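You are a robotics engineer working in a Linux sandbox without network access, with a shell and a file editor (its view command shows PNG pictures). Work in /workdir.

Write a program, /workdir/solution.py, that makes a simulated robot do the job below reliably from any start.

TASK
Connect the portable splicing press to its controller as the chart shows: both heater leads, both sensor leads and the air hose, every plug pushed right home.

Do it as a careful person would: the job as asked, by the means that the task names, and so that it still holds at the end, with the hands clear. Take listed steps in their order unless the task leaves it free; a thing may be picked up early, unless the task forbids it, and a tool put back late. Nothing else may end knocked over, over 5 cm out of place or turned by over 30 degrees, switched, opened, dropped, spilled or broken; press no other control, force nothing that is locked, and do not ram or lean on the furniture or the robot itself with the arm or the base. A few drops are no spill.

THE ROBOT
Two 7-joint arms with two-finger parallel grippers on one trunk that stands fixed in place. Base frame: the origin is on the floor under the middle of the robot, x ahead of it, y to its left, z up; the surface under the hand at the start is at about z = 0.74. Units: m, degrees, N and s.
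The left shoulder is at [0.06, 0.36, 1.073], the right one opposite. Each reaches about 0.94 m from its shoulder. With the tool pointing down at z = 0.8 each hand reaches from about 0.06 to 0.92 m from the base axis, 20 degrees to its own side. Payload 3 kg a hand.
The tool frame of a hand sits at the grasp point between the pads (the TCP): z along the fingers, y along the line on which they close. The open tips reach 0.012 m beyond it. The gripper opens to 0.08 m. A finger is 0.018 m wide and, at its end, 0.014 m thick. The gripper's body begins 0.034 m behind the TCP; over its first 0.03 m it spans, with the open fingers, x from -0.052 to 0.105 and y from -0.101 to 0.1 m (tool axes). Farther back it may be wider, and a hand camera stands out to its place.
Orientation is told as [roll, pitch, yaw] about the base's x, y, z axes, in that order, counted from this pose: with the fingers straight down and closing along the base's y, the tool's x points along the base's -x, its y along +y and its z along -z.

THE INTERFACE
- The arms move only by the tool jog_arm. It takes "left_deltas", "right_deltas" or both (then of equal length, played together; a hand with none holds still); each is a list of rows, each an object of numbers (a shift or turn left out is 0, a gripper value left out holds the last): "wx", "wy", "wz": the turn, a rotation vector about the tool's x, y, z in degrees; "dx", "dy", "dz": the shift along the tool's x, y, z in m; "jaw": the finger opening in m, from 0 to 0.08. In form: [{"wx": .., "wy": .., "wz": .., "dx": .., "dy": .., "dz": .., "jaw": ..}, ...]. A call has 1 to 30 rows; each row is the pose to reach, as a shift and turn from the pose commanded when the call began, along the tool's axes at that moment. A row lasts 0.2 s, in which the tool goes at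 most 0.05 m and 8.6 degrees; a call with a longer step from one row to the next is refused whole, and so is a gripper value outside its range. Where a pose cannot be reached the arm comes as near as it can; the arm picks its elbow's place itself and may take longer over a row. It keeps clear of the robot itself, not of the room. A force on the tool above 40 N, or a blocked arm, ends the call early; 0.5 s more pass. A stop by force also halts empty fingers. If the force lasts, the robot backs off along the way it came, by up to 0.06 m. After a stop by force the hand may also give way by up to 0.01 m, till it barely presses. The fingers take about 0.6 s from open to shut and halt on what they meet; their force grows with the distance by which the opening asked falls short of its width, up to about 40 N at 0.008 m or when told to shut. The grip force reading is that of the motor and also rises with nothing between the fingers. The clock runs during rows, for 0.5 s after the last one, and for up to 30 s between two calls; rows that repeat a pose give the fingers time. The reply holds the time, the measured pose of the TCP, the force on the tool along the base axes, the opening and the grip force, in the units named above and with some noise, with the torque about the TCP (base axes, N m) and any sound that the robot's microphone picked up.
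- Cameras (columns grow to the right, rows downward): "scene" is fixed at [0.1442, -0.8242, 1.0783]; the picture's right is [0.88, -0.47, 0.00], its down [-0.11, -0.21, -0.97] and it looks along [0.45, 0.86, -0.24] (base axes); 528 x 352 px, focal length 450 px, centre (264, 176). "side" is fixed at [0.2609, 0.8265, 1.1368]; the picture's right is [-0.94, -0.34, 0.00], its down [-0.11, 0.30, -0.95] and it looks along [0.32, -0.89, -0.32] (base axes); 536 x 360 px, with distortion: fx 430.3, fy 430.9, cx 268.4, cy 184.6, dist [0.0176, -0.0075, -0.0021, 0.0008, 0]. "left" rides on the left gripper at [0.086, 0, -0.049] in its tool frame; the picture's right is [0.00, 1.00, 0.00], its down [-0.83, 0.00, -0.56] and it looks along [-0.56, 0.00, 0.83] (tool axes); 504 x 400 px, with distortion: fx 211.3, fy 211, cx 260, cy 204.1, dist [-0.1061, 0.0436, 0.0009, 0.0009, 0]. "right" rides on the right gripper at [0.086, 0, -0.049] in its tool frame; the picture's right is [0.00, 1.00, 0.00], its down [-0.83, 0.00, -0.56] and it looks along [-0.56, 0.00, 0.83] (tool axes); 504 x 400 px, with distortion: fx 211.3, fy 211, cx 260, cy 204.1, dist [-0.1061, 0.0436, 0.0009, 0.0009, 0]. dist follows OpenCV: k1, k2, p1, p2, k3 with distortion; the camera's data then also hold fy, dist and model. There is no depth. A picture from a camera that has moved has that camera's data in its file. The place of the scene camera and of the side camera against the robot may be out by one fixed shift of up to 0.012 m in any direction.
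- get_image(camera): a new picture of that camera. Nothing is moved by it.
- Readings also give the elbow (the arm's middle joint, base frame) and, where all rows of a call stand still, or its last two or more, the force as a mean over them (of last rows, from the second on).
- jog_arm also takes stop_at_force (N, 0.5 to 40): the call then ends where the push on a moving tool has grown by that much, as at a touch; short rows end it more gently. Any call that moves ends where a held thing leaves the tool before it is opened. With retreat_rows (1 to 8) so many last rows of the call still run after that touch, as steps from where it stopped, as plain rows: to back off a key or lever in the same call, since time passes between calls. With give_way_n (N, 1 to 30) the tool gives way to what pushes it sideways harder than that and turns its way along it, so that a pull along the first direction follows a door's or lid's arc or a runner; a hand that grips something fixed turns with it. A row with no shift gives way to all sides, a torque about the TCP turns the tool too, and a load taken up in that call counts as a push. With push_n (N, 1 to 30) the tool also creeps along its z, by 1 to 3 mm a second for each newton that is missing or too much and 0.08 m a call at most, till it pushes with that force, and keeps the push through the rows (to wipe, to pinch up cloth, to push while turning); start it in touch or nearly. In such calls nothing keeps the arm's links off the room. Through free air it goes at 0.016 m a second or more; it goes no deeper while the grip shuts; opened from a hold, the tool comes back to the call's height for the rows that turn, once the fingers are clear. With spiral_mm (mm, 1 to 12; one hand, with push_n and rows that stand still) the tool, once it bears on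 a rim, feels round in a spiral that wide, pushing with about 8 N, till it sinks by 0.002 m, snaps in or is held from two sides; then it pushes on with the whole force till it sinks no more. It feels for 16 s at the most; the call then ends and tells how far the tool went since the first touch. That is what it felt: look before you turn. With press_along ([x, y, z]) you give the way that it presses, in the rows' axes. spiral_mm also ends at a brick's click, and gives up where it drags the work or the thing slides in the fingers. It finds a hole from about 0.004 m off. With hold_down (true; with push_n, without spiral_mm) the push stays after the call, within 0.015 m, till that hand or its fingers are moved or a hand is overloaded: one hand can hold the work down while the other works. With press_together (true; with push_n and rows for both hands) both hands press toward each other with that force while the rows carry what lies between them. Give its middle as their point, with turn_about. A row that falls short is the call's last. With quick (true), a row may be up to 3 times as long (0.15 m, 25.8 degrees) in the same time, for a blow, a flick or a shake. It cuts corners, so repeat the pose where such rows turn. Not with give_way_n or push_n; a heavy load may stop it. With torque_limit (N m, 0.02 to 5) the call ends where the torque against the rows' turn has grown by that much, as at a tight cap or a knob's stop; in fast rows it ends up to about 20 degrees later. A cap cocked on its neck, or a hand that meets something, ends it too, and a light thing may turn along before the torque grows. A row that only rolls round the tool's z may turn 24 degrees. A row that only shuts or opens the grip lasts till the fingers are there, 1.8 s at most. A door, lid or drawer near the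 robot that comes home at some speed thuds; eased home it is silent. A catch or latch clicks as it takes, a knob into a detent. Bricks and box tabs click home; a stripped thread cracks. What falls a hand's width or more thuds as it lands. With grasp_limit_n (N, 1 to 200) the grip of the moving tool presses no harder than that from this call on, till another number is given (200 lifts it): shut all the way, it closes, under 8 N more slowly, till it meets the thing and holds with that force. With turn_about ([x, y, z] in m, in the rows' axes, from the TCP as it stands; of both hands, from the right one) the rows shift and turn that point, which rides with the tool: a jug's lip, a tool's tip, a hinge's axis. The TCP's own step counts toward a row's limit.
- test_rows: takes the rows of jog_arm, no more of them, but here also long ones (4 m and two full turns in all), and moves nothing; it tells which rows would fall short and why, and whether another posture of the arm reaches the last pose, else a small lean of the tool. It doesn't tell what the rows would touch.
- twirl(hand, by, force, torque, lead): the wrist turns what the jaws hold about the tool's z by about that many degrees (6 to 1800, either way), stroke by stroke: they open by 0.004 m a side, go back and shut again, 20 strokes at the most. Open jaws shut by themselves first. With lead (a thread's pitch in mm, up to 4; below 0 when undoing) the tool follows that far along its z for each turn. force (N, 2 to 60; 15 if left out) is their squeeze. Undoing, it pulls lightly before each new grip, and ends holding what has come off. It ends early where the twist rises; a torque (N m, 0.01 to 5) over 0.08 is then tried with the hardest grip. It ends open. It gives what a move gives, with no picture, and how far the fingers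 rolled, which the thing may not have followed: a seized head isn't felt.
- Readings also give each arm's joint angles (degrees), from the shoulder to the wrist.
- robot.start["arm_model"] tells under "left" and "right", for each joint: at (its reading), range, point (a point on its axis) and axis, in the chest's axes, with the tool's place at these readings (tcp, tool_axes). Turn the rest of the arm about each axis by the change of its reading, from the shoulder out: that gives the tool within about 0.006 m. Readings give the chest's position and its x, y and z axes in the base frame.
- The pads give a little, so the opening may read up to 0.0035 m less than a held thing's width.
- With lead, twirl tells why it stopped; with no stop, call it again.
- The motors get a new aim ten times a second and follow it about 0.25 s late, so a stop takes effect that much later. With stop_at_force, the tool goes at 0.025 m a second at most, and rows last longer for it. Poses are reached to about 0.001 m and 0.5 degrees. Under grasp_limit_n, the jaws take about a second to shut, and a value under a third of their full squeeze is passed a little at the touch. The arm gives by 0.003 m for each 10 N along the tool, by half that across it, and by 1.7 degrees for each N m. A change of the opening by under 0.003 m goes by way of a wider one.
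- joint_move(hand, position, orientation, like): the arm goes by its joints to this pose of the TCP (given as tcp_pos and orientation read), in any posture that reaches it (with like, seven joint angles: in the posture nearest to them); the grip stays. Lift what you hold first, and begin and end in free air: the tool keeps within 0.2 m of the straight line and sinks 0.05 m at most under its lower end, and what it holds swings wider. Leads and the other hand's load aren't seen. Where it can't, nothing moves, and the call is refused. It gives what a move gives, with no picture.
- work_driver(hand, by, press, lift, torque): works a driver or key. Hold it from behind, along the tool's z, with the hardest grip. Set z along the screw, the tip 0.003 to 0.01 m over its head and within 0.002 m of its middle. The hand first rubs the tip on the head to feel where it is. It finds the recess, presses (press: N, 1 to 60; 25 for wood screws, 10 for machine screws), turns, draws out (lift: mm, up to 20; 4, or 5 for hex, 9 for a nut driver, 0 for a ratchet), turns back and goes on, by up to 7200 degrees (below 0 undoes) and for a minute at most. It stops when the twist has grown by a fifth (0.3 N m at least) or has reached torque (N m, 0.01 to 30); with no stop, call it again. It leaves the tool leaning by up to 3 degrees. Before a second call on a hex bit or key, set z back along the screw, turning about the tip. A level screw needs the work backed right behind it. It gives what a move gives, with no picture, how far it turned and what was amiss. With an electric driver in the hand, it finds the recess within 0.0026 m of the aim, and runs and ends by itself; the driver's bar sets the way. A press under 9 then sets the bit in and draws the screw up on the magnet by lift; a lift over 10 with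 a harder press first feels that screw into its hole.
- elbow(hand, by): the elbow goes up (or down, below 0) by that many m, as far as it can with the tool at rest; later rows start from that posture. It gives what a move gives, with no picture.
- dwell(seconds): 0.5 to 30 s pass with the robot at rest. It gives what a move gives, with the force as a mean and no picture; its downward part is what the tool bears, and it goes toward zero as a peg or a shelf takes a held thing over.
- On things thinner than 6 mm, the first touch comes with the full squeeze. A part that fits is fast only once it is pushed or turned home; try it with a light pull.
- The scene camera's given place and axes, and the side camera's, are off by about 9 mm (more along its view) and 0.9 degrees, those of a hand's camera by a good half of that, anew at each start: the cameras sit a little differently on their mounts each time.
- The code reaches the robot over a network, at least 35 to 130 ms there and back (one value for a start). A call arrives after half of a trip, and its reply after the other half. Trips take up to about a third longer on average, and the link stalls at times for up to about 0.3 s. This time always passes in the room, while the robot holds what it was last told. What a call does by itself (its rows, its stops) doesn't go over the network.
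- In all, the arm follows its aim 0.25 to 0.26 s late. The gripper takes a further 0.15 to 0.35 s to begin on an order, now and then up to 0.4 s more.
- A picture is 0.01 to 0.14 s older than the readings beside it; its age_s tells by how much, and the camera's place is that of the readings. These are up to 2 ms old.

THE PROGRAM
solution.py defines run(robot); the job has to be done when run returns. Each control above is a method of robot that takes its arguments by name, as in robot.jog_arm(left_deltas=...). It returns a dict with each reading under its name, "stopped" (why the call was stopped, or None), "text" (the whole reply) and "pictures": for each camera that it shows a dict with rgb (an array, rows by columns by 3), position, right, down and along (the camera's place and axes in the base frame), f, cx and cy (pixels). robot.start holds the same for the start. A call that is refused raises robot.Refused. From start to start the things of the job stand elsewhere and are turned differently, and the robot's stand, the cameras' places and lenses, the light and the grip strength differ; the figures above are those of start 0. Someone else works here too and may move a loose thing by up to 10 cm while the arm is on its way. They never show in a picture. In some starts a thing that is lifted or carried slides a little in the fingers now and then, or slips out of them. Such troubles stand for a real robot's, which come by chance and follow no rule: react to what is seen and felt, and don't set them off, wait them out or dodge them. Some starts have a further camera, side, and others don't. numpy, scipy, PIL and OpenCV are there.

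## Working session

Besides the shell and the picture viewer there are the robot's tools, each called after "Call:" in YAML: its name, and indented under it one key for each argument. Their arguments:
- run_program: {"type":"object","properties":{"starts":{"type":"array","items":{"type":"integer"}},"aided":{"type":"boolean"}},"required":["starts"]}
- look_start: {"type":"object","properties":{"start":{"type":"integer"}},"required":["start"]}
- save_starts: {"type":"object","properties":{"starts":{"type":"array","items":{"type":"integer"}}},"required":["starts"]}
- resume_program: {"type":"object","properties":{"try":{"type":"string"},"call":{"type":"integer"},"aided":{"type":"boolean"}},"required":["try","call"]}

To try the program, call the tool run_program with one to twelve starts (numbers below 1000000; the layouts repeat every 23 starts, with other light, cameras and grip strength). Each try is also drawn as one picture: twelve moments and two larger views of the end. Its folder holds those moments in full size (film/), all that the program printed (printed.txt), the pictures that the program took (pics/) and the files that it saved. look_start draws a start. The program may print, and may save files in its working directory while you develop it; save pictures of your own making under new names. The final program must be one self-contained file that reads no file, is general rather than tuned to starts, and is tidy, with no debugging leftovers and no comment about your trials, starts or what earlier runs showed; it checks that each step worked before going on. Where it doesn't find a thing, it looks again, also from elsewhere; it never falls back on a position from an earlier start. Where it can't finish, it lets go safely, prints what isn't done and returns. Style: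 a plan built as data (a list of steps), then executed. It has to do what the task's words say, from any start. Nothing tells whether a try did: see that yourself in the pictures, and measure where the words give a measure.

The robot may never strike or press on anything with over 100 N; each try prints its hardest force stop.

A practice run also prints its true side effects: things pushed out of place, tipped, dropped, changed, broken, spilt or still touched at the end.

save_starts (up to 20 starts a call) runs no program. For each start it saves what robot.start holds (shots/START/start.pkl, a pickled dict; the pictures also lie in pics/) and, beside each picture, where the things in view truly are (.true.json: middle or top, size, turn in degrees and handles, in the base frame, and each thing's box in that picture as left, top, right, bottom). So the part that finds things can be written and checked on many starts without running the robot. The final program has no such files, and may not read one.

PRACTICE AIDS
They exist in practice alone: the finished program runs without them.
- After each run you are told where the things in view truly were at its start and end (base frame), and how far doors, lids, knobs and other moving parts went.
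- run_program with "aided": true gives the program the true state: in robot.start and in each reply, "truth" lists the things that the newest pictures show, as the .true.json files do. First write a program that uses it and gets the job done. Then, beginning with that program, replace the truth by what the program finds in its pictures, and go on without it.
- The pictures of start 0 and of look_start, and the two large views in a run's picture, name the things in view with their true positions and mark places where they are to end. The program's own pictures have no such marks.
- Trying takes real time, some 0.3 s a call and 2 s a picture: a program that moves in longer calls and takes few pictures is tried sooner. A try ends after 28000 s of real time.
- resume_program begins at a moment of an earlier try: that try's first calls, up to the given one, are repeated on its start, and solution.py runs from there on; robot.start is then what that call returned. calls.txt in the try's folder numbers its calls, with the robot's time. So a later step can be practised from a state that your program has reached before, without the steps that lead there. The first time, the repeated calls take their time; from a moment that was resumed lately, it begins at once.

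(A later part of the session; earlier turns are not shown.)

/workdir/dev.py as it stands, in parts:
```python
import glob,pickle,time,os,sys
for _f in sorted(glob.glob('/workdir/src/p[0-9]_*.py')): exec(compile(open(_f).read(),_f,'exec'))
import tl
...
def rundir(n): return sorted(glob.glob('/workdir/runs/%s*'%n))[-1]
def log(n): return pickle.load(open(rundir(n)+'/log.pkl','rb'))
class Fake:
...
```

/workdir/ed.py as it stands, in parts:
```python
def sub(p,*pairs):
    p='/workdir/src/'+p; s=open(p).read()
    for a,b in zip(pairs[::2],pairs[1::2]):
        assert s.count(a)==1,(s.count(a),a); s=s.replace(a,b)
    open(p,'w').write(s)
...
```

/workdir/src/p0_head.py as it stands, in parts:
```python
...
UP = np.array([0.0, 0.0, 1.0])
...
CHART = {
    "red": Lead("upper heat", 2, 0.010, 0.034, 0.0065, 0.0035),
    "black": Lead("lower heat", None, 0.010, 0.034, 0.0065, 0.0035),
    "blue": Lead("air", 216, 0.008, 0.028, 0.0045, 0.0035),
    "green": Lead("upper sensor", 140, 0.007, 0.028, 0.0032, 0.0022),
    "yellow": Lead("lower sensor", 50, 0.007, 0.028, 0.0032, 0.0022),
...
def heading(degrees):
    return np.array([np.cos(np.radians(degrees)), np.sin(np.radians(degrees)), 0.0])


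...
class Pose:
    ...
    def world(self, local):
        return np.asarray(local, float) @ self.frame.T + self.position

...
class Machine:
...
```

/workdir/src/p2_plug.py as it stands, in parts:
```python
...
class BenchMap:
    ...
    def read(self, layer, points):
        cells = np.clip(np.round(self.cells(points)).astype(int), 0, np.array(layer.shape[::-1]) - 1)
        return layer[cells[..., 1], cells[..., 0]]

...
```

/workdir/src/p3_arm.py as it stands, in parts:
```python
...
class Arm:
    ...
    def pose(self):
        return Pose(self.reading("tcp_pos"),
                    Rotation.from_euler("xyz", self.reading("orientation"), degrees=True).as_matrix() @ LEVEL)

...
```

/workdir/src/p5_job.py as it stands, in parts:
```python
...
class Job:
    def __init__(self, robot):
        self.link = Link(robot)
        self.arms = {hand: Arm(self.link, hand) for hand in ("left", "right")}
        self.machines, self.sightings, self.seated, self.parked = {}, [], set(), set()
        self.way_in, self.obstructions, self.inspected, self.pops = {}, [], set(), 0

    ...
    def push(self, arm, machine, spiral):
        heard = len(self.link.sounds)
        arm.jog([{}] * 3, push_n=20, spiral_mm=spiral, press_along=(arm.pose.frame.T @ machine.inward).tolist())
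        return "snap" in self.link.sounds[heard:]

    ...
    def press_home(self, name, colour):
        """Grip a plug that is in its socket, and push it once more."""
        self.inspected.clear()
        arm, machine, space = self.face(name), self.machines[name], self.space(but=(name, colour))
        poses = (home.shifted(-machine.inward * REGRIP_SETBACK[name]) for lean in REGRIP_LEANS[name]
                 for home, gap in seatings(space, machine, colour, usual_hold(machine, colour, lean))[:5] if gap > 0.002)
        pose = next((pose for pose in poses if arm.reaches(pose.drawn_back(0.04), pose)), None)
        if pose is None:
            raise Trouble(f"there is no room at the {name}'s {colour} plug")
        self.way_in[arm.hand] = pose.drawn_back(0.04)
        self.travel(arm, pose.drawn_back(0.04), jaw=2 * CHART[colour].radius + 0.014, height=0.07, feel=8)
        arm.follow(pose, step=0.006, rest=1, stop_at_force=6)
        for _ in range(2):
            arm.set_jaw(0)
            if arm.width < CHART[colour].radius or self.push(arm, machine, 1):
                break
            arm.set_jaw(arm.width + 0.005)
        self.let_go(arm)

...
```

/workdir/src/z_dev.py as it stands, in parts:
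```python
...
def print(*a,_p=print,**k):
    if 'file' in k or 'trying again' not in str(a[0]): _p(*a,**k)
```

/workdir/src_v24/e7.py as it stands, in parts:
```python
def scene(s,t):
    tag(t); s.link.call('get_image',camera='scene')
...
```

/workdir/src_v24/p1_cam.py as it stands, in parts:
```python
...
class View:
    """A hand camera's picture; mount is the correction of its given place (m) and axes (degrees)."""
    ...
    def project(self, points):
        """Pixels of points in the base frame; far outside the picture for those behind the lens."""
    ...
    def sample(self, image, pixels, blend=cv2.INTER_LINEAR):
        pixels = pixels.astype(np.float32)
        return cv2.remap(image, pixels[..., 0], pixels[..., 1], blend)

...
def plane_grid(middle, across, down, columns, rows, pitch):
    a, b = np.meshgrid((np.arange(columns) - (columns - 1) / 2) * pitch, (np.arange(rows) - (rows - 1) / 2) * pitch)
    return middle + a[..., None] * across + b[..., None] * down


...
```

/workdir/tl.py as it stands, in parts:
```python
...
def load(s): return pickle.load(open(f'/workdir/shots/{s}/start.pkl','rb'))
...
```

```bash
cd /workdir && python - <<'E'
from ed import *
sub('p5_job.py','''            if arm.width < CHART[colour].radius or self.push(arm, machine, 1):
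                break
''','''            if arm.width < CHART[colour].radius:
                self.seated.discard((name, colour))
            if (name, colour) not in self.seated or self.push(arm, machine, 1):
                break
''','''"""Grip a plug that is in its socket, and push it once more."""''','''"""Grip a plug that should be in its socket and push it once more, or find that it is gone."""''')
E
python mk.py && rm -rf src_v28 && cp -r src src_v28 && cat ts.py
```

```text
"""ts.py RUN : one line per step"""
import sys,glob,re
for d in sorted(glob.glob('/workdir/runs/%s*'%sys.argv[1])):
    out=[]
    for l in open(d+'/trace.txt'):
        w=l.split(); k=w[2]
        if k=='STEP' and w[4]=='connect': out.append('|%s:%s%s'%(w[0],w[5][0].upper(),dict(black='k').get(w[6],w[6][0])))
        elif k=='caught': out.append('HOOK')
        elif k=='SLIPOUT': out.append('SLIP')
        elif k=='grip': out.append(('R' if 'RAKE' in l else 'S' if 'SWEEP' in l else 'F' if ' firm ' in l else 'L' if re.search(r' r(7|8|10)\.0',l) else 'N' if re.search(r' r(3\.2|4\.5|6\.5)',l) else 'C')+dict(black='k').get(w[3],w[3][0])+'?'*('UNSEEN' in l))
        elif k=='insert' and w[3]=='False': out.append('x')
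        elif k=='TROUBLE': out.append('!'+('short' if 'fell short' in l else 'room' if 'no room' in l else 'lost' if 'not where' in l else 'miss' if 'missed' in l else 'down' if 'get down' in l else 'met' if 'met some' in l else w[3]))
        elif k=='ALOFT': out.append('AIR'+'-'*('None' in l))
        elif k=='MOVED': out.append('MOVED')
        elif k=='FAILED': out.append('FAILED')
        elif k=='stop:' and 'pop' in l: out.append('POP')
        elif k=='stop:' and '40 N' in l: out.append('40N@'+w[0])
    s=' '.join(out); s=re.sub(r'\|(\d+):(.)(.) F\3(?= \||$)',r'\2\3',s); s=re.sub(r'( \S+)\1{2,}',r'\1*',s)
    print(d.split('_start')[1],s[:int(sys.argv[2]) if len(sys.argv)>2 else 420])
```

Call:
run_program:
  starts: [95,97,98,99,102,103,105,106,107,109,110,112]
  aided: true

```text
start 95: the program ran to its end; ended at 974 s after 485 calls; force stops 0; side effects: none; picture: runs/028_start95/film.png
truly, at the start (base frame, m): red heater lead middle [0.609, 0.083, 0.744]; red heater plug middle [0.653, 0.376, 0.75], turned -9.0 degrees; red heater plug middle [0.564, -0.21, 0.75], turned 171.0 degrees; black heater lead middle [0.539, 0.078, 0.744]; black heater plug middle [0.578, 0.371, 0.75], turned -8.0 degrees; black heater plug middle [0.502, -0.217, 0.75], turned 173.0 degrees; blue air hose middle [0.755, -0.105, 0.744]; blue air plug middle [0.69, 0.181, 0.748], turned -167.0 degrees; blue air plug middle [0.82, -0.391, 0.748], turned -167.0 degrees; green sensor lead middle [0.466, 0.024, 0.743]; green sensor plug middle [0.495, 0.316, 0.747], turned -6.0 degrees; green sensor plug middle [0.436, -0.268, 0.747], turned 174.0 degrees; yellow sensor lead middle [0.505, -0.113, 0.745]; yellow sensor plug middle [0.659, 0.112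, 0.747], turned 124.0 degrees; yellow sensor plug middle [0.437, -0.393, 0.747], turned -12.0 degrees; portable splicing press middle [0.788, 0.172, 0.824], turned -92.0 degrees
truly, at the end (base frame, m): red heater lead middle [0.631, 0.124, 0.806]; red heater plug middle [0.716, 0.28, 0.839], turned -87.0 degrees; red heater plug middle [0.713, -0.044, 0.818], turned 142.0 degrees; black heater lead middle [0.642, 0.076, 0.81]; black heater plug middle [0.715, 0.23, 0.785], turned -88.0 degrees; black heater plug middle [0.717, -0.096, 0.818], turned 171.0 degrees; blue air hose middle [0.667, 0.025, 0.852]; blue air plug middle [0.715, 0.175, 0.88], turned -87.0 degrees; blue air plug middle [0.723, -0.148, 0.815], turned 109.0 degrees; green sensor lead middle [0.634, -0.022, 0.801]; green sensor plug middle [0.713, 0.12, 0.84], turned 75.0 degrees; green sensor plug middle [0.727, -0.2, 0.815], turned -162.0 degrees; yellow sensor lead middle [0.651, -0.066, 0.796]; yellow sensor plug middle [0.711, 0.07, 0.785], turned 87.0 degrees; yellow sensor plug middle [0.732, -0.252, 0.815], turned 171.0 degrees
seated 10 pops 0 fast True real 1254

start 97: the program ran to its end; ended at 956 s after 458 calls; force stops 0; side effects: none; picture: runs/028_start97/film.png
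truly, at the start (base frame, m): red heater lead middle [0.584, 0.138, 0.744]; red heater plug middle [0.584, 0.435, 0.75], turned 0.0 degrees; red heater plug middle [0.583, -0.158, 0.75], turned 180.0 degrees; black heater lead middle [0.504, 0.142, 0.744]; black heater plug middle [0.504, 0.439, 0.75], turned 0.0 degrees; black heater plug middle [0.503, -0.155, 0.75], turned 180.0 degrees; blue air hose middle [0.628, -0.025, 0.744]; blue air plug middle [0.611, 0.268, 0.748], turned -177.0 degrees; blue air plug middle [0.644, -0.318, 0.748], turned -177.0 degrees; green sensor lead middle [0.465, -0.016, 0.743]; green sensor plug middle [0.443, 0.276, 0.747], turned 4.0 degrees; green sensor plug middle [0.487, -0.309, 0.747], turned -176.0 degrees; yellow sensor lead middle [0.529, 0.06, 0.743]; yellow sensor plug middle [0.518, 0.353, 0.747], turned 2.0 degrees; yellow sensor plug middle [0.539, -0.234, 0.747], turned -178.0 degrees; press controller middle [0.764, -0.077, 0.806], turned -104.0 degrees
truly, at the end (base frame, m): red heater lead middle [0.643, 0.178, 0.814]; red heater plug middle [0.67, 0.355, 0.84], turned -78.0 degrees; red heater plug middle [0.768, 0.03, 0.818], turned 167.0 degrees; black heater lead middle [0.666, 0.132, 0.816]; black heater plug middle [0.677, 0.305, 0.785], turned -79.0 degrees; black heater plug middle [0.755, -0.021, 0.818], turned -174.0 degrees; blue air hose middle [0.656, 0.104, 0.824]; blue air plug middle [0.686, 0.251, 0.879], turned -64.0 degrees; blue air plug middle [0.743, -0.071, 0.815], turned 93.0 degrees; green sensor lead middle [0.692, 0.057, 0.844]; green sensor plug middle [0.695, 0.197, 0.84], turned 72.0 degrees; green sensor plug middle [0.73, -0.122, 0.815], turned 96.0 degrees; yellow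 sensor lead middle [0.652, 0.001, 0.793]; yellow sensor plug middle [0.701, 0.147, 0.785], turned 101.0 degrees; yellow sensor plug middle [0.718, -0.172, 0.815], turned 158.0 degrees
seated 10 pops 0 fast True real 1249

start 98: the program ran to its end; ended at 838 s after 406 calls; force stops 0; side effects: none; picture: runs/028_start98/film.png
truly, at the start (base frame, m): red heater lead middle [0.627, 0.051, 0.745]; red heater plug middle [0.628, 0.347, 0.75], turned -180.0 degrees; red heater plug middle [0.63, -0.246, 0.75], turned 1.0 degrees; black heater lead middle [0.533, 0.055, 0.746]; black heater plug middle [0.512, 0.35, 0.75], turned -177.0 degrees; black heater plug middle [0.604, -0.23, 0.75], turned 20.0 degrees; blue air hose middle [0.68, -0.065, 0.744]; blue air plug middle [0.656, 0.228, 0.748], turned -175.0 degrees; blue air plug middle [0.704, -0.357, 0.748], turned -176.0 degrees; green sensor lead middle [0.489, -0.015, 0.743]; green sensor plug middle [0.489, 0.279, 0.747], turned 0.0 degrees; green sensor plug middle [0.488, -0.308, 0.747], turned 180.0 degrees; yellow sensor lead middle [0.556, -0.044, 0.743]; yellow sensor plug middle [0.584, 0.248, 0.747], turned -5.0 degrees; yellow sensor plug middle [0.527, -0.336, 0.747], turned 0.0 degrees; portable splicing press middle [0.804, 0.141, 0.824], turned -89.0 degrees
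truly, at the end (base frame, m): red heater lead middle [0.673, 0.064, 0.82]; red heater plug middle [0.727, 0.244, 0.84], turned -86.0 degrees; red heater plug middle [0.782, -0.093, 0.818], turned 155.0 degrees; black heater lead middle [0.687, 0.024, 0.82]; black heater plug middle [0.727, 0.195, 0.785], turned -76.0 degrees; black heater plug middle [0.785, -0.146, 0.818], turned -136.0 degrees; blue air hose middle [0.69, -0.008, 0.838]; blue air plug middle [0.732, 0.14, 0.88], turned -81.0 degrees; blue air plug middle [0.789, -0.197, 0.815], turned 146.0 degrees; green sensor lead middle [0.685, -0.072, 0.812]; green sensor plug middle [0.733, 0.085, 0.84], turned 77.0 degrees; green sensor plug middle [0.792, -0.249, 0.815], turned 167.0 degrees; yellow sensor lead middle [0.7, -0.092, 0.808]; yellow sensor plug middle [0.733, 0.035, 0.785], turned 78.0 degrees; yellow sensor plug middle [0.796, -0.301, 0.815], turned -86.0 degrees
seated 10 pops 0 fast True real 1145

start 99: the program ran to its end; ended at 856 s after 410 calls; force stops 0; side effects: none; picture: runs/028_start99/film.png
truly, at the start (base frame, m): red heater lead middle [0.7, -0.077, 0.745]; red heater plug middle [0.682, 0.216, 0.75], turned -6.0 degrees; red heater plug middle [0.73, -0.369, 0.75], turned -179.0 degrees; black heater lead middle [0.604, -0.063, 0.744]; black heater plug middle [0.606, 0.234, 0.75], turned -1.0 degrees; black heater plug middle [0.6, -0.359, 0.75], turned 179.0 degrees; blue air hose middle [0.714, 0.003, 0.744]; blue air plug middle [0.728, 0.297, 0.748], turned 179.0 degrees; blue air plug middle [0.692, -0.289, 0.748], turned 179.0 degrees; green sensor lead middle [0.569, -0.14, 0.743]; green sensor plug middle [0.568, 0.153,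 0.747], turned 0.0 degrees; green sensor plug middle [0.57, -0.434, 0.747], turned -180.0 degrees; yellow sensor lead middle [0.642, -0.03, 0.743]; yellow sensor plug middle [0.642, 0.263, 0.747], turned 0.0 degrees; yellow sensor plug middle [0.642, -0.324, 0.747], turned 180.0 degrees; portable splicing press middle [0.853, 0.172, 0.824], turned -76.0 degrees
truly, at the end (base frame, m): red heater lead middle [0.726, 0.087, 0.816]; red heater plug middle [0.754, 0.256, 0.84], turned -74.0 degrees; red heater plug middle [0.829, -0.071, 0.818], turned 136.0 degrees; black heater lead middle [0.73, 0.027, 0.813]; black heater plug middle [0.765, 0.207, 0.784], turned -63.0 degrees; black heater plug middle [0.828, -0.123, 0.818], turned 166.0 degrees; blue air hose middle [0.762, 0.011, 0.832]; blue air plug middle [0.781, 0.155, 0.88], turned 100.0 degrees; blue air plug middle [0.828, -0.175, 0.815], turned 99.0 degrees; green sensor lead middle [0.744, -0.056, 0.805]; green sensor plug middle [0.795, 0.102, 0.84], turned -68.0 degrees; green sensor plug middle [0.828, -0.227, 0.815], turned 167.0 degrees; yellow sensor lead middle [0.767, -0.067, 0.816]; yellow sensor plug middle [0.807, 0.053, 0.785], turned 102.0 degrees; yellow sensor plug middle [0.828, -0.279, 0.815], turned -133.0 degrees
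seated 10 pops 0 fast True real 1222

start 102: the program ran to its end; ended at 917 s after 435 calls; force stops 1, the hardest at 40 N; side effects: none; picture: runs/028_start102/film.png
truly, at the start (base frame, m): red heater lead middle [0.639, 0.081, 0.744]; red heater plug middle [0.642, 0.378, 0.75], turned -1.0 degrees; red heater plug middle [0.636, -0.215, 0.75], turned 179.0 degrees; black heater lead middle [0.557, 0.077, 0.744]; black heater plug middle [0.557, 0.373, 0.75], turned 0.0 degrees; black heater plug middle [0.556, -0.22, 0.75], turned 180.0 degrees; blue air hose middle [0.696, 0.072, 0.744]; blue air plug middle [0.712, 0.365, 0.748], turned 177.0 degrees; blue air plug middle [0.68, -0.221, 0.748], turned 177.0 degrees; green sensor lead middle [0.501, 0.073, 0.743]; green sensor plug middle [0.514, 0.366, 0.747], turned -2.0 degrees; green sensor plug middle [0.488, -0.22, 0.747], turned 177.0 degrees; yellow sensor lead middle [0.595, 0.088, 0.743]; yellow sensor plug middle [0.601, 0.381, 0.747], turned -1.0 degrees; yellow sensor plug middle [0.59, -0.206, 0.747], turned 179.0 degrees; portable splicing press middle [0.841, 0.256, 0.824], turned -86.0 degrees
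truly, at the end (base frame, m): red heater lead middle [0.689, 0.193, 0.812]; red heater plug middle [0.757, 0.355, 0.84], turned -83.0 degrees; red heater plug middle [0.785, 0.036, 0.818], turned 134.0 degrees; black heater lead middle [0.717, 0.144, 0.833]; black heater plug middle [0.761, 0.306, 0.785], turned -80.0 degrees; black heater plug middle [0.78, -0.016, 0.818], turned 168.0 degrees; blue air hose middle [0.716, 0.11, 0.834]; blue air plug middle [0.768, 0.251, 0.88], turned 91.0 degrees; blue air plug middle [0.775, -0.067, 0.815], turned 128.0 degrees; green sensor lead middle [0.706, 0.054, 0.805]; green sensor plug middle [0.772, 0.196, 0.84], turned -14.0 degrees; green sensor plug middle [0.77, -0.119, 0.815], turned 162.0 degrees; yellow sensor lead middle [0.694, 0.023, 0.793]; yellow sensor plug middle [0.776, 0.147, 0.785], turned 83.0 degrees; yellow sensor plug middle [0.764, -0.171, 0.815], turned 160.0 degrees
seated 10 pops 0 fast True real 1152

start 103: the program ran to its end; ended at 939 s after 441 calls; force stops 0; side effects: none; picture: runs/028_start103/film.png
truly, at the start (base frame, m): red heater lead middle [0.626, 0.043, 0.744]; red heater plug middle [0.636, 0.34, 0.75], turned -2.0 degrees; red heater plug middle [0.617, -0.254, 0.75], turned -180.0 degrees; black heater lead middle [0.614, -0.096, 0.747]; black heater plug middle [0.548, 0.193, 0.75], turned -170.0 degrees; black heater plug middle [0.694, -0.382, 0.75], turned 16.0 degrees; blue air hose middle [0.681, -0.114, 0.745]; blue air plug middle [0.656, 0.174, 0.748], turned -162.0 degrees; blue air plug middle [0.626, -0.399, 0.748], turned -176.0 degrees; green sensor lead middle [0.515, 0.083, 0.743]; green sensor plug middle [0.541,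 0.376, 0.747], turned -5.0 degrees; green sensor plug middle [0.49, -0.209, 0.747], turned 175.0 degrees; yellow sensor lead middle [0.58, -0.063, 0.743]; yellow sensor plug middle [0.604, 0.229, 0.747], turned -5.0 degrees; yellow sensor plug middle [0.557, -0.356, 0.747], turned 175.0 degrees; portable splicing press middle [0.808, 0.153, 0.824], turned -87.0 degrees
truly, at the end (base frame, m): red heater lead middle [0.674, 0.066, 0.827]; red heater plug middle [0.726, 0.253, 0.84], turned -83.0 degrees; red heater plug middle [0.784, -0.096, 0.819], turned 161.0 degrees; black heater lead middle [0.692, 0.028, 0.82]; black heater plug middle [0.729, 0.203, 0.785], turned 77.0 degrees; black heater plug middle [0.794, -0.148, 0.818], turned -149.0 degrees; blue air hose middle [0.708, -0.006, 0.845]; blue air plug middle [0.736, 0.149, 0.88], turned 93.0 degrees; blue air plug middle [0.803, -0.199, 0.815], turned -154.0 degrees; green sensor lead middle [0.708, -0.074, 0.809]; green sensor plug middle [0.739, 0.094, 0.84], turned 85.0 degrees; green sensor plug middle [0.814, -0.25, 0.815], turned 172.0 degrees; yellow sensor lead middle [0.712, -0.104, 0.811]; yellow sensor plug middle [0.742, 0.044, 0.785], turned 93.0 degrees; yellow sensor plug middle [0.823, -0.302, 0.815], turned -152.0 degrees
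seated 10 pops 0 fast True real 1262

start 105: the program ran to its end; ended at 904 s after 431 calls; force stops 0; side effects: none; picture: runs/028_start105/film.png
truly, at the start (base frame, m): red heater lead middle [0.731, 0.153, 0.746]; red heater plug middle [0.774, 0.447, 0.75], turned -9.0 degrees; red heater plug middle [0.674, -0.138, 0.75], turned 167.0 degrees; black heater lead middle [0.637, 0.106, 0.744]; black heater plug middle [0.659, 0.401, 0.75], turned -4.0 degrees; black heater plug middle [0.615, -0.19, 0.75], turned 176.0 degrees; blue air hose middle [0.724, 0.072, 0.744]; blue air plug middle [0.724, 0.361, 0.748], turned 163.0 degrees; blue air plug middle [0.732, -0.218, 0.748], turned -7.0 degrees; green sensor lead middle [0.555, 0.118, 0.743]; green sensor plug middle [0.571, 0.411, 0.747], turned -3.0 degrees; green sensor plug middle [0.538, -0.175, 0.747], turned 177.0 degrees; yellow sensor lead middle [0.598, -0.012, 0.743]; yellow sensor plug middle [0.621, 0.281, 0.747], turned -4.0 degrees; yellow sensor plug middle [0.575, -0.304, 0.747], turned 176.0 degrees; press controller middle [0.839, -0.162, 0.806], turned -93.0 degrees
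truly, at the end (base frame, m): red heater lead middle [0.716, 0.117, 0.815]; red heater plug middle [0.749, 0.299, 0.84], turned -84.0 degrees; red heater plug middle [0.822, -0.057, 0.818], turned 145.0 degrees; black heater lead middle [0.734, 0.065, 0.824]; black heater plug middle [0.751, 0.249, 0.785], turned -71.0 degrees; black heater plug middle [0.819, -0.109, 0.818], turned 165.0 degrees; blue air hose middle [0.734, 0.026, 0.839]; blue air plug middle [0.757, 0.194, 0.88], turned 70.0 degrees; blue air plug middle [0.817, -0.161, 0.815], turned 111.0 degrees; green sensor lead middle [0.736, -0.029, 0.805]; green sensor plug middle [0.76, 0.139, 0.84], turned 86.0 degrees; green sensor plug middle [0.814, -0.213, 0.815], turned 158.0 degrees; yellow sensor lead middle [0.726, -0.073, 0.792]; yellow sensor plug middle [0.763, 0.089, 0.785], turned 98.0 degrees; yellow sensor plug middle [0.812, -0.265, 0.815], turned 165.0 degrees
seated 10 pops 0 fast True real 1160

start 106: the program ran to its end; ended at 876 s after 414 calls; force stops 0; side effects: none; picture: runs/028_start106/film.png
truly, at the start (base frame, m): red heater lead middle [0.519, 0.163, 0.745]; red heater plug middle [0.517, 0.46, 0.75], turned -179.0 degrees; red heater plug middle [0.524, -0.133, 0.75], turned 2.0 degrees; black heater lead middle [0.449, 0.115, 0.745]; black heater plug middle [0.439, 0.411, 0.75], turned 1.0 degrees; black heater plug middle [0.454, -0.181, 0.75], turned -179.0 degrees; blue air hose middle [0.499, -0.015, 0.747]; blue air plug middle [0.582, 0.264, 0.748], turned 158.0 degrees; blue air plug middle [0.453, -0.304, 0.748], turned -10.0 degrees; green sensor lead middle [0.393, 0.143, 0.743]; green sensor plug middle [0.393, 0.436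, 0.747], turned 0.0 degrees; green sensor plug middle [0.393, -0.151, 0.747], turned 180.0 degrees; yellow sensor lead middle [0.534, -0.026, 0.743]; yellow sensor plug middle [0.495, 0.262, 0.747], turned -4.0 degrees; yellow sensor plug middle [0.582, -0.314, 0.747], turned -172.0 degrees; portable splicing press middle [0.719, 0.281, 0.824], turned -87.0 degrees
truly, at the end (base frame, m): red heater lead middle [0.581, 0.224, 0.805]; red heater plug middle [0.638, 0.382, 0.84], turned 33.0 degrees; red heater plug middle [0.671, 0.066, 0.818], turned 148.0 degrees; black heater lead middle [0.583, 0.176, 0.815]; black heater plug middle [0.641, 0.332, 0.785], turned 92.0 degrees; black heater plug middle [0.671, 0.014, 0.818], turned -165.0 degrees; blue air hose middle [0.592, 0.138, 0.836]; blue air plug middle [0.646, 0.277, 0.88], turned 90.0 degrees; blue air plug middle [0.671, -0.038, 0.815], turned 152.0 degrees; green sensor lead middle [0.583, 0.072, 0.798]; green sensor plug middle [0.649, 0.223, 0.84], turned -65.0 degrees; green sensor plug middle [0.671, -0.09, 0.815], turned 162.0 degrees; yellow sensor lead middle [0.6, 0.029, 0.799]; yellow sensor plug middle [0.652, 0.173, 0.785], turned -88.0 degrees; yellow sensor plug middle [0.672, -0.143, 0.815], turned -134.0 degrees
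seated 10 pops 0 fast True real 1172

start 107: the program ran to its end; ended at 1058 s after 510 calls; force stops 0; side effects: none; picture: runs/028_start107/film.png
truly, at the start (base frame, m): red heater lead middle [0.583, 0.105, 0.744]; red heater plug middle [0.592, 0.402, 0.75], turned -2.0 degrees; red heater plug middle [0.574, -0.191, 0.75], turned 178.0 degrees; black heater lead middle [0.505, 0.117, 0.745]; black heater plug middle [0.515, 0.413, 0.75], turned 179.0 degrees; black heater plug middle [0.512, -0.18, 0.75], turned 3.0 degrees; blue air hose middle [0.676, -0.037, 0.744]; blue air plug middle [0.614, 0.25, 0.748], turned -168.0 degrees; blue air plug middle [0.736, -0.324, 0.75], turned 75.0 degrees; green sensor lead middle [0.532, -0.069, 0.743]; green sensor plug middle [0.519, 0.222, 0.747], turned -6.0 degrees; green sensor plug middle [0.548, -0.36, 0.747], turned -177.0 degrees; yellow sensor lead middle [0.54, 0.024, 0.744]; yellow sensor plug middle [0.539, 0.316, 0.747], turned -178.0 degrees; yellow sensor plug middle [0.53, -0.267, 0.747], turned -3.0 degrees; press controller middle [0.748, -0.136, 0.806], turned -94.0 degrees
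truly, at the end (base frame, m): red heater lead middle [0.635, 0.14, 0.803]; red heater plug middle [0.677, 0.322, 0.84], turned -82.0 degrees; red heater plug middle [0.734, -0.03, 0.818], turned 145.0 degrees; black heater lead middle [0.643, 0.092, 0.829]; black heater plug middle [0.679, 0.272, 0.785], turned -76.0 degrees; black heater plug middle [0.73, -0.082, 0.818], turned 163.0 degrees; blue air hose middle [0.667, 0.048, 0.846]; blue air plug middle [0.685, 0.218, 0.88], turned -85.0 degrees; blue air plug middle [0.726, -0.134, 0.815], turned 131.0 degrees; green sensor lead middle [0.654, -0.008, 0.807]; green sensor plug middle [0.687, 0.163, 0.84], turned -83.0 degrees; green sensor plug middle [0.722, -0.186, 0.815], turned 162.0 degrees; yellow sensor lead middle [0.667, -0.02, 0.814]; yellow sensor plug middle [0.689, 0.113, 0.785], turned 90.0 degrees; yellow sensor plug middle [0.718, -0.237, 0.815], turned 162.0 degrees
seated 10 pops 0 fast True real 1394

start 109: the program ran to its end; ended at 770 s after 365 calls; force stops 0; side effects: none; picture: runs/028_start109/film.png
truly, at the start (base frame, m): red heater lead middle [0.657, 0.151, 0.747]; red heater plug middle [0.734, 0.432, 0.75], turned -6.0 degrees; red heater plug middle [0.491, -0.082, 0.75], turned 135.0 degrees; black heater lead middle [0.545, 0.04, 0.744]; black heater plug middle [0.548, 0.336, 0.75], turned -1.0 degrees; black heater plug middle [0.542, -0.257, 0.75], turned 180.0 degrees; blue air hose middle [0.648, -0.002, 0.744]; blue air plug middle [0.65, 0.292, 0.748], turned 179.0 degrees; blue air plug middle [0.645, -0.295, 0.748], turned 175.0 degrees; green sensor lead middle [0.516, -0.036, 0.743]; green sensor plug middle [0.528, 0.257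, 0.747], turned -2.0 degrees; green sensor plug middle [0.504, -0.33, 0.747], turned 177.0 degrees; yellow sensor lead middle [0.594, 0.04, 0.743]; yellow sensor plug middle [0.592, 0.333, 0.747], turned 0.0 degrees; yellow sensor plug middle [0.595, -0.254, 0.747], turned -180.0 degrees; press controller middle [0.819, -0.122, 0.806], turned -89.0 degrees
truly, at the end (base frame, m): red heater lead middle [0.688, 0.125, 0.814]; red heater plug middle [0.713, 0.288, 0.84], turned 98.0 degrees; red heater plug middle [0.796, -0.018, 0.818], turned 154.0 degrees; black heater lead middle [0.698, 0.074, 0.83]; black heater plug middle [0.724, 0.24, 0.785], turned -73.0 degrees; black heater plug middle [0.796, -0.07, 0.818], turned 172.0 degrees; blue air hose middle [0.7, 0.039, 0.832]; blue air plug middle [0.739, 0.187, 0.88], turned 26.0 degrees; blue air plug middle [0.797, -0.122, 0.815], turned 135.0 degrees; green sensor lead middle [0.704, -0.018, 0.8]; green sensor plug middle [0.752, 0.133, 0.84], turned 0.0 degrees; green sensor plug middle [0.798, -0.174, 0.815], turned 168.0 degrees; yellow sensor lead middle [0.704, -0.041, 0.801]; yellow sensor plug middle [0.763, 0.084, 0.785], turned -75.0 degrees; yellow sensor plug middle [0.799, -0.227, 0.815], turned -160.0 degrees
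seated 10 pops 0 fast True real 955

start 110: the program ran to its end; ended at 1154 s after 559 calls; force stops 0; side effects: none; picture: runs/028_start110/film.png
truly, at the start (base frame, m): red heater lead middle [0.569, 0.048, 0.749]; red heater plug middle [0.629, 0.34, 0.75], turned -17.0 degrees; red heater plug middle [0.515, -0.244, 0.75], turned 170.0 degrees; black heater lead middle [0.496, 0.021, 0.744]; black heater plug middle [0.525, 0.316, 0.75], turned -6.0 degrees; black heater plug middle [0.467, -0.274, 0.75], turned 174.0 degrees; blue air hose middle [0.57, -0.108, 0.746]; blue air plug middle [0.57, 0.183, 0.748], turned 173.0 degrees; blue air plug middle [0.578, -0.399, 0.748], turned -6.0 degrees; green sensor lead middle [0.426, -0.155, 0.743]; green sensor plug middle [0.424, 0.138, 0.747], turned 0.0 degrees; green sensor plug middle [0.428, -0.449, 0.747], turned -180.0 degrees; yellow sensor lead middle [0.564, -0.127, 0.743]; yellow sensor plug middle [0.666, 0.14, 0.747], turned -29.0 degrees; yellow sensor plug middle [0.52, -0.413, 0.747], turned 169.0 degrees; press controller middle [0.701, -0.224, 0.806], turned -96.0 degrees
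truly, at the end (base frame, m): red heater lead middle [0.594, 0.066, 0.821]; red heater plug middle [0.668, 0.235, 0.84], turned 94.0 degrees; red heater plug middle [0.69, -0.118, 0.818], turned -40.0 degrees; black heater lead middle [0.617, 0.011, 0.815]; black heater plug middle [0.665, 0.185, 0.784], turned -75.0 degrees; black heater plug middle [0.684, -0.17, 0.818], turned 159.0 degrees; blue air hose middle [0.621, -0.031, 0.842]; blue air plug middle [0.667, 0.13, 0.88], turned -88.0 degrees; blue air plug middle [0.679, -0.221, 0.815], turned 101.0 degrees; green sensor lead middle [0.613, -0.083, 0.806]; green sensor plug middle [0.665, 0.075, 0.84], turned 86.0 degrees; green sensor plug middle [0.673, -0.273, 0.815], turned 160.0 degrees; yellow sensor lead middle [0.641, -0.11, 0.838]; yellow sensor plug middle [0.663, 0.025, 0.785], turned -92.0 degrees; yellow sensor plug middle [0.668, -0.325, 0.815], turned -33.0 degrees
seated 10 pops 0 fast True real 1450

start 112: the program ran to its end; ended at 957 s after 456 calls; force stops 0; side effects: none; picture: runs/028_start112/film.png
truly, at the start (base frame, m): red heater lead middle [0.575, 0.107, 0.744]; red heater plug middle [0.57, 0.404, 0.75], turned 1.0 degrees; red heater plug middle [0.58, -0.189, 0.75], turned -179.0 degrees; black heater lead middle [0.495, 0.127, 0.744]; black heater plug middle [0.49, 0.423, 0.75], turned 1.0 degrees; black heater plug middle [0.499, -0.17, 0.75], turned -179.0 degrees; blue air hose middle [0.62, 0.011, 0.745]; blue air plug middle [0.629, 0.303, 0.748], turned 179.0 degrees; blue air plug middle [0.64, -0.282, 0.748], turned 3.0 degrees; green sensor lead middle [0.427, -0.026, 0.743]; green sensor plug middle [0.425, 0.268, 0.747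], turned 0.0 degrees; green sensor plug middle [0.428, -0.319, 0.747], turned -180.0 degrees; yellow sensor lead middle [0.634, -0.081, 0.743]; yellow sensor plug middle [0.686, 0.207, 0.747], turned -10.0 degrees; yellow sensor plug middle [0.587, -0.368, 0.747], turned -179.0 degrees; press controller middle [0.742, -0.157, 0.806], turned -93.0 degrees
truly, at the end (base frame, m): red heater lead middle [0.638, 0.136, 0.824]; red heater plug middle [0.718, 0.302, 0.84], turned -91.0 degrees; red heater plug middle [0.724, -0.052, 0.818], turned 150.0 degrees; black heater lead middle [0.657, 0.082, 0.823]; black heater plug middle [0.714, 0.252, 0.785], turned -89.0 degrees; black heater plug middle [0.723, -0.104, 0.818], turned -168.0 degrees; blue air hose middle [0.649, 0.034, 0.84]; blue air plug middle [0.713, 0.197, 0.88], turned -89.0 degrees; blue air plug middle [0.719, -0.156, 0.815], turned 114.0 degrees; green sensor lead middle [0.647, -0.015, 0.805]; green sensor plug middle [0.709, 0.142, 0.84], turned -87.0 degrees; green sensor plug middle [0.717, -0.208, 0.815], turned 150.0 degrees; yellow sensor lead middle [0.658, -0.076, 0.798]; yellow sensor plug middle [0.706, 0.093, 0.785], turned -93.0 degrees; yellow sensor plug middle [0.714, -0.26, 0.815], turned -106.0 degrees
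seated 10 pops 0 fast True real 1250
```

```bash
cd /workdir && python ts.py 028 260; ls runs/028_start95/pics | head -12; ls shots | wc -l; ls shots | tr '\n' ' '
```

```text
102 Py Pg Pk |109:Pb Lb Fb |157:Pr Lr Fr |206:Cr Rb Sr Sr Fr |281:Ck Sk 40N@296 Fk |322:Cb Lb Fb Cg Cy
103 Py Pg |84:Pk Sb Lb Sk Fk Pb Pr |221:Cr Cr Fr |267:Ck !met SLIP !met SLIP !met SLIP Fk |305:Cb Lb Fb |351:Cg AIR- !find_plug AIR- Fg Cy
105 |28:Py Sy Fy Pg |95:Pk Lk Fk |144:Pb Lb Fb |192:Pr Lr Fr x Fr Cr Ck Cb Cg Cy
106 |28:Py Lb Sy Fy Pg Pk Pb Pr Cr |248:Ck Sk Fk |289:Cb Sb Fb Cg |359:Cy Ly Fy
107 HOOK Lb |71:Py Sy Fy Pg |142:Pk Lb !met AIR- Lb !met Fk |214:Pb Lb !met AIR- Lb Fb Pr |323:Cr !short MOVED Fr Ck |378:Cb Lb Fb Cg |452:Cy Ly Fy
109 Py |54:Pg Sg Fg Pk |121:Pb Lb Fb |171:Pr Lr Fr Cr Ck Cb Cg Cy
110 |28:Py Cy !miss AIR- Ly* Fy Pg Pk |204:Pb Sb Sb Lb Fb |285:Pr Lr Fr |337:Cr Fr Rb Fr Ck |437:Cb Lb Sb Fb Cg Cy
112 |28:Py Ry Sy Ly Fy Pg Pk |167:Pb Lb Fb Pr |239:Cr Sr Fr |284:Ck Rb Fk |329:Cb Rb Fb Cg |400:Cy Ly Fy
95 HOOK Rb HOOK Lb HOOK Lb Py Pg Pk |203:Pb Lb Fb Pr |286:Cr !short Sr Fr Ck |353:Cb Lb Fb |406:Cg Sg Fg Cy
97 |28:Py Sy Fy Pg |94:Pk Sb Lb Fk |162:Pb Lb Fb Pr |242:Cr !short Fr |273:Ck Rb Sk Sk Fk |345:Cb Nb Fb Cg Cy
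98 Py |56:Pg Sg Fg Pk |125:Pb Cb !down AIR- Lb Fb Pr |223:Cr Sr Fr |269:Ck Lb Fk Cb Cg |370:Cy Fy !short
99 |27:Py Ny Fy |72:Pg Lb Sg Fg |132:Pk Sk Fk Pb |200:Pr Fr !down AIR- Lr Fr Cr Ck Cb Cg Cy
000_left.json
000_left.png
000_right.json
000_right.png
000_scene.json
000_scene.png
000_side.json
000_side.png
002_right.json
002_right.png
005_right.json
005_right.png
23
0 1 10 11 12 13 14 15 16 17 18 19 2 20 21 22 3 4 5 6 7 8 9 
```

```bash
cd /workdir && cat > t_ch.py <<'E'
import pickle,glob,sys,json
import importlib.util
src=''.join(open(f).read() for f in sorted(glob.glob('/workdir/src/p[0-9]_*.py'))); exec(src)
seen={}
for d in sorted(glob.glob('runs/02[348]_start*')):
    s=int(d.split('start')[1]); seen[s%23]=d
tiles=[]
for k in sorted(seen):
    d=seen[k]; L=pickle.load(open(d+'/log.pkl','rb'))
    st=[l for l in L if l.get('step')==3][0]
    ms={n:Machine(n,np.array(o),y) for n,(o,y) in st['machines'].items()}
    row=[]
    for name,hand,idx in(('controller','right',3),('press','left',3)):
        P=[l for l in L if l.get('hand')==hand and l['n']<=st['n']]
        l=P[idx]; f=glob.glob(d+'/pics/%03d_%s.png'%(l['n'],hand))[0]
        v=View(dict(l['pic'],rgb=cv2.imread(f)),hand,np.array(st['mounts'][hand])); m=ms[name]
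        if name=='press': g=plane_grid(m.pose.world([0,0,0.09]),-heading(m.yaw+90),-UP,300,150,0.001)
        else: g=plane_grid(m.pose.world([0,0,0.0618]),-heading(m.yaw+90),-heading(m.yaw),300,90,0.001)
        row.append(v.sample(v.rgb,v.project(g),cv2.INTER_CUBIC))
    t=np.vstack(row); cv2.putText(t,str(k),(2,104),0,0.5,(0,255,255),1); tiles.append(t)
print(sorted(seen))
while len(tiles)%6: tiles.append(tiles[0]*0)
cv2.imwrite('v/a.png',np.vstack([np.hstack(tiles[i:i+6]) for i in range(0,len(tiles),6)]))
E
python t_ch.py; python - <<'E'
import cv2,numpy as np,glob,json
T=[]
for k in range(23):
    f=glob.glob('/workdir/shots/%d/pics/*scene.png'%k)[0]; im=cv2.imread(f); t=cv2.resize(im,(396,264),interpolation=cv2.INTER_AREA)
    cv2.putText(t,str(k),(2,14),0,0.5,(0,255,255),1); T.append(t)
T.append(T[0]*0)
cv2.imwrite('/workdir/v/b.png',np.vstack([np.hstack(T[i:i+4]) for i in range(0,24,4)]))
E
```

```text
Traceback (most recent call last):
  File "/workdir/t_ch.py", line 15, in <module>
    l=P[idx]; f=glob.glob(d+'/pics/%03d_%s.png'%(l['n'],hand))[0]
                ~~~~~~~~~~~~~~~~~~~~~~~~~~~~~~~~~~~~~~~~~~~~~~^^^
IndexError: list index out of range
```

View /workdir/v/a.png

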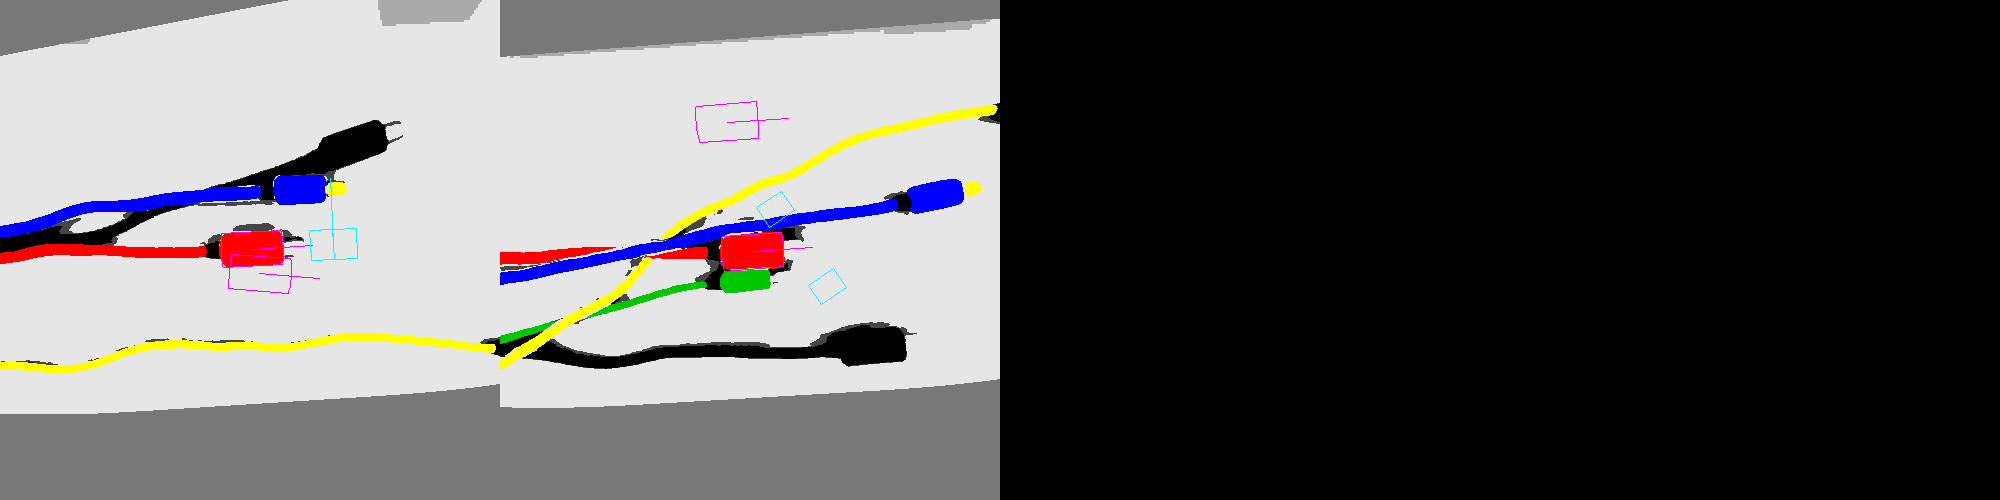

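View /workdir/v/b.png

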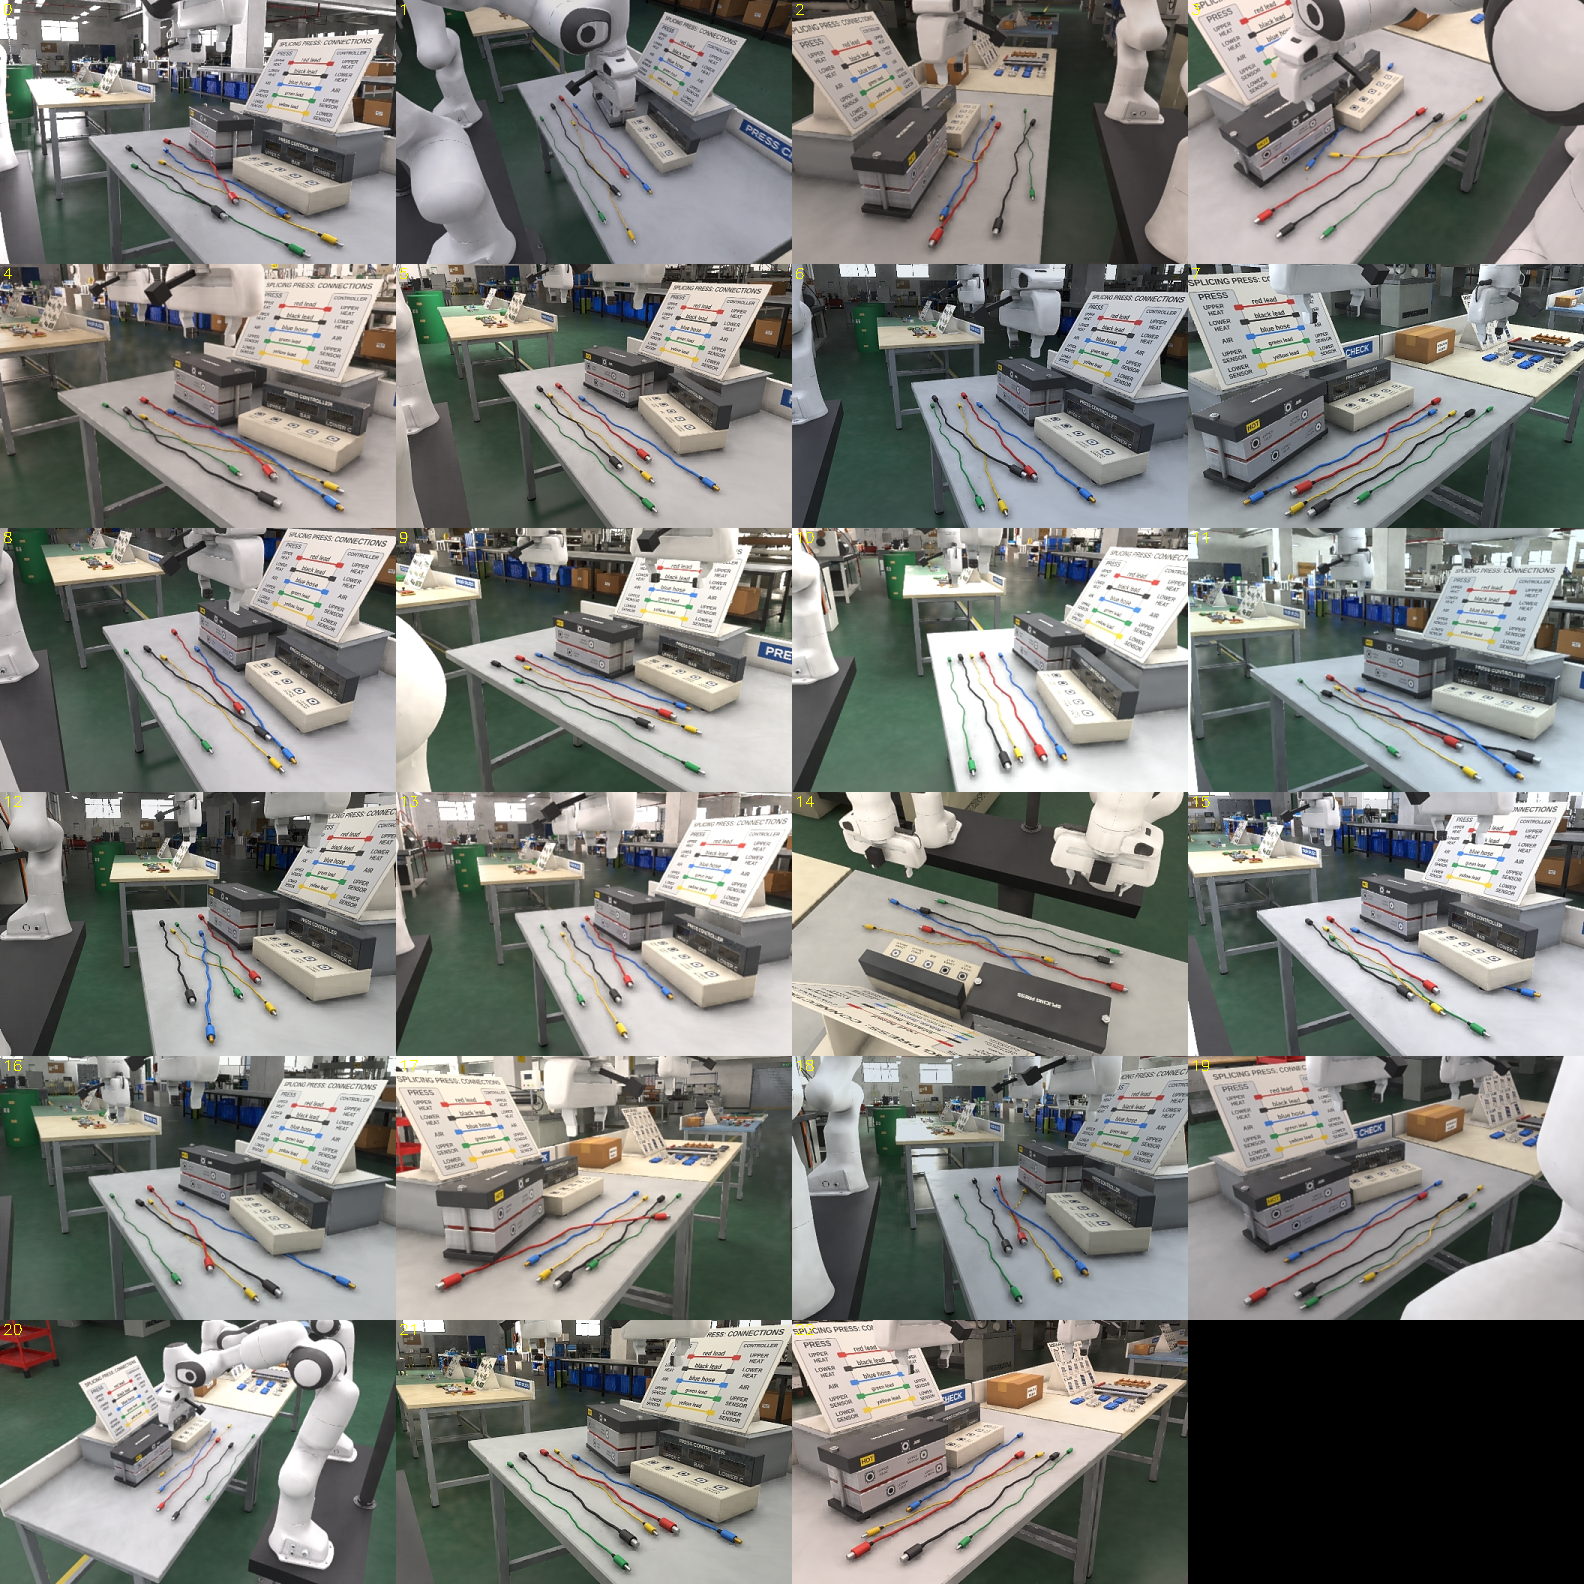

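```bash
cd /workdir && cat sh.py; ls runs/028_start95/pics | grep png | head -16 | tr '\n' ' '; python - <<'E'
import pickle
L=pickle.load(open('/workdir/runs/028_start95/log.pkl','rb'))
print([(l['n'],l['hand']) for l in L if 'hand' in l][:14])
E
```

```text
"""sh.py RUN [call...]  : shows the hand pictures nearest after these calls"""
import sys
from tl import *
ims=[]
for a in sys.argv[1:]:
    if '_' in a: L=pics(a); continue
    l=next(l for l in L if l['n']>=int(a)); im=cv2.imread(l['file'])[::-1,::-1,::-1].copy()[30:]
    cv2.putText(im,'%d %s %s'%(l['n'],l['hand'][0],l['tag']),(5,im.shape[0]-8),0,0.6,(255,0,255),2); ims.append(im)
save('a',grid(ims,4 if len(ims)>6 else 3 if len(ims)>4 else 2))
000_left.png 000_right.png 000_scene.png 000_side.png 002_right.png 005_right.png 007_right.png 009_right.png 012_right.png 014_left.png 017_left.png 019_left.png 021_left.png 024_left.png 026_left.png 030_left.png [(2, 'right'), (4, 'right'), (6, 'right'), (8, 'right'), (10, 'right'), (12, 'left'), (14, 'left'), (16, 'left'), (18, 'left'), (20, 'left'), (22, 'left'), (25, 'left'), (29, 'left'), (32, 'left')]
```

```bash
cd /workdir && sed -i "s|f=glob.glob(d+'/pics/%03d_%s.png'%(l\['n'\],hand))\[0\]|f=sorted(glob.glob(d+'/pics/*_%s.png'%hand))[1+idx]|" t_ch.py && sed -i "s|('press','left',3)|('press','left',4)|; s|02\[348\]|02[2348]|" t_ch.py && python t_ch.py
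```

```text
[0, 1, 2, 3, 4, 5, 6, 7, 8, 9, 10, 11, 12, 13, 14, 15, 16, 17, 18, 19, 20, 21, 22]
```

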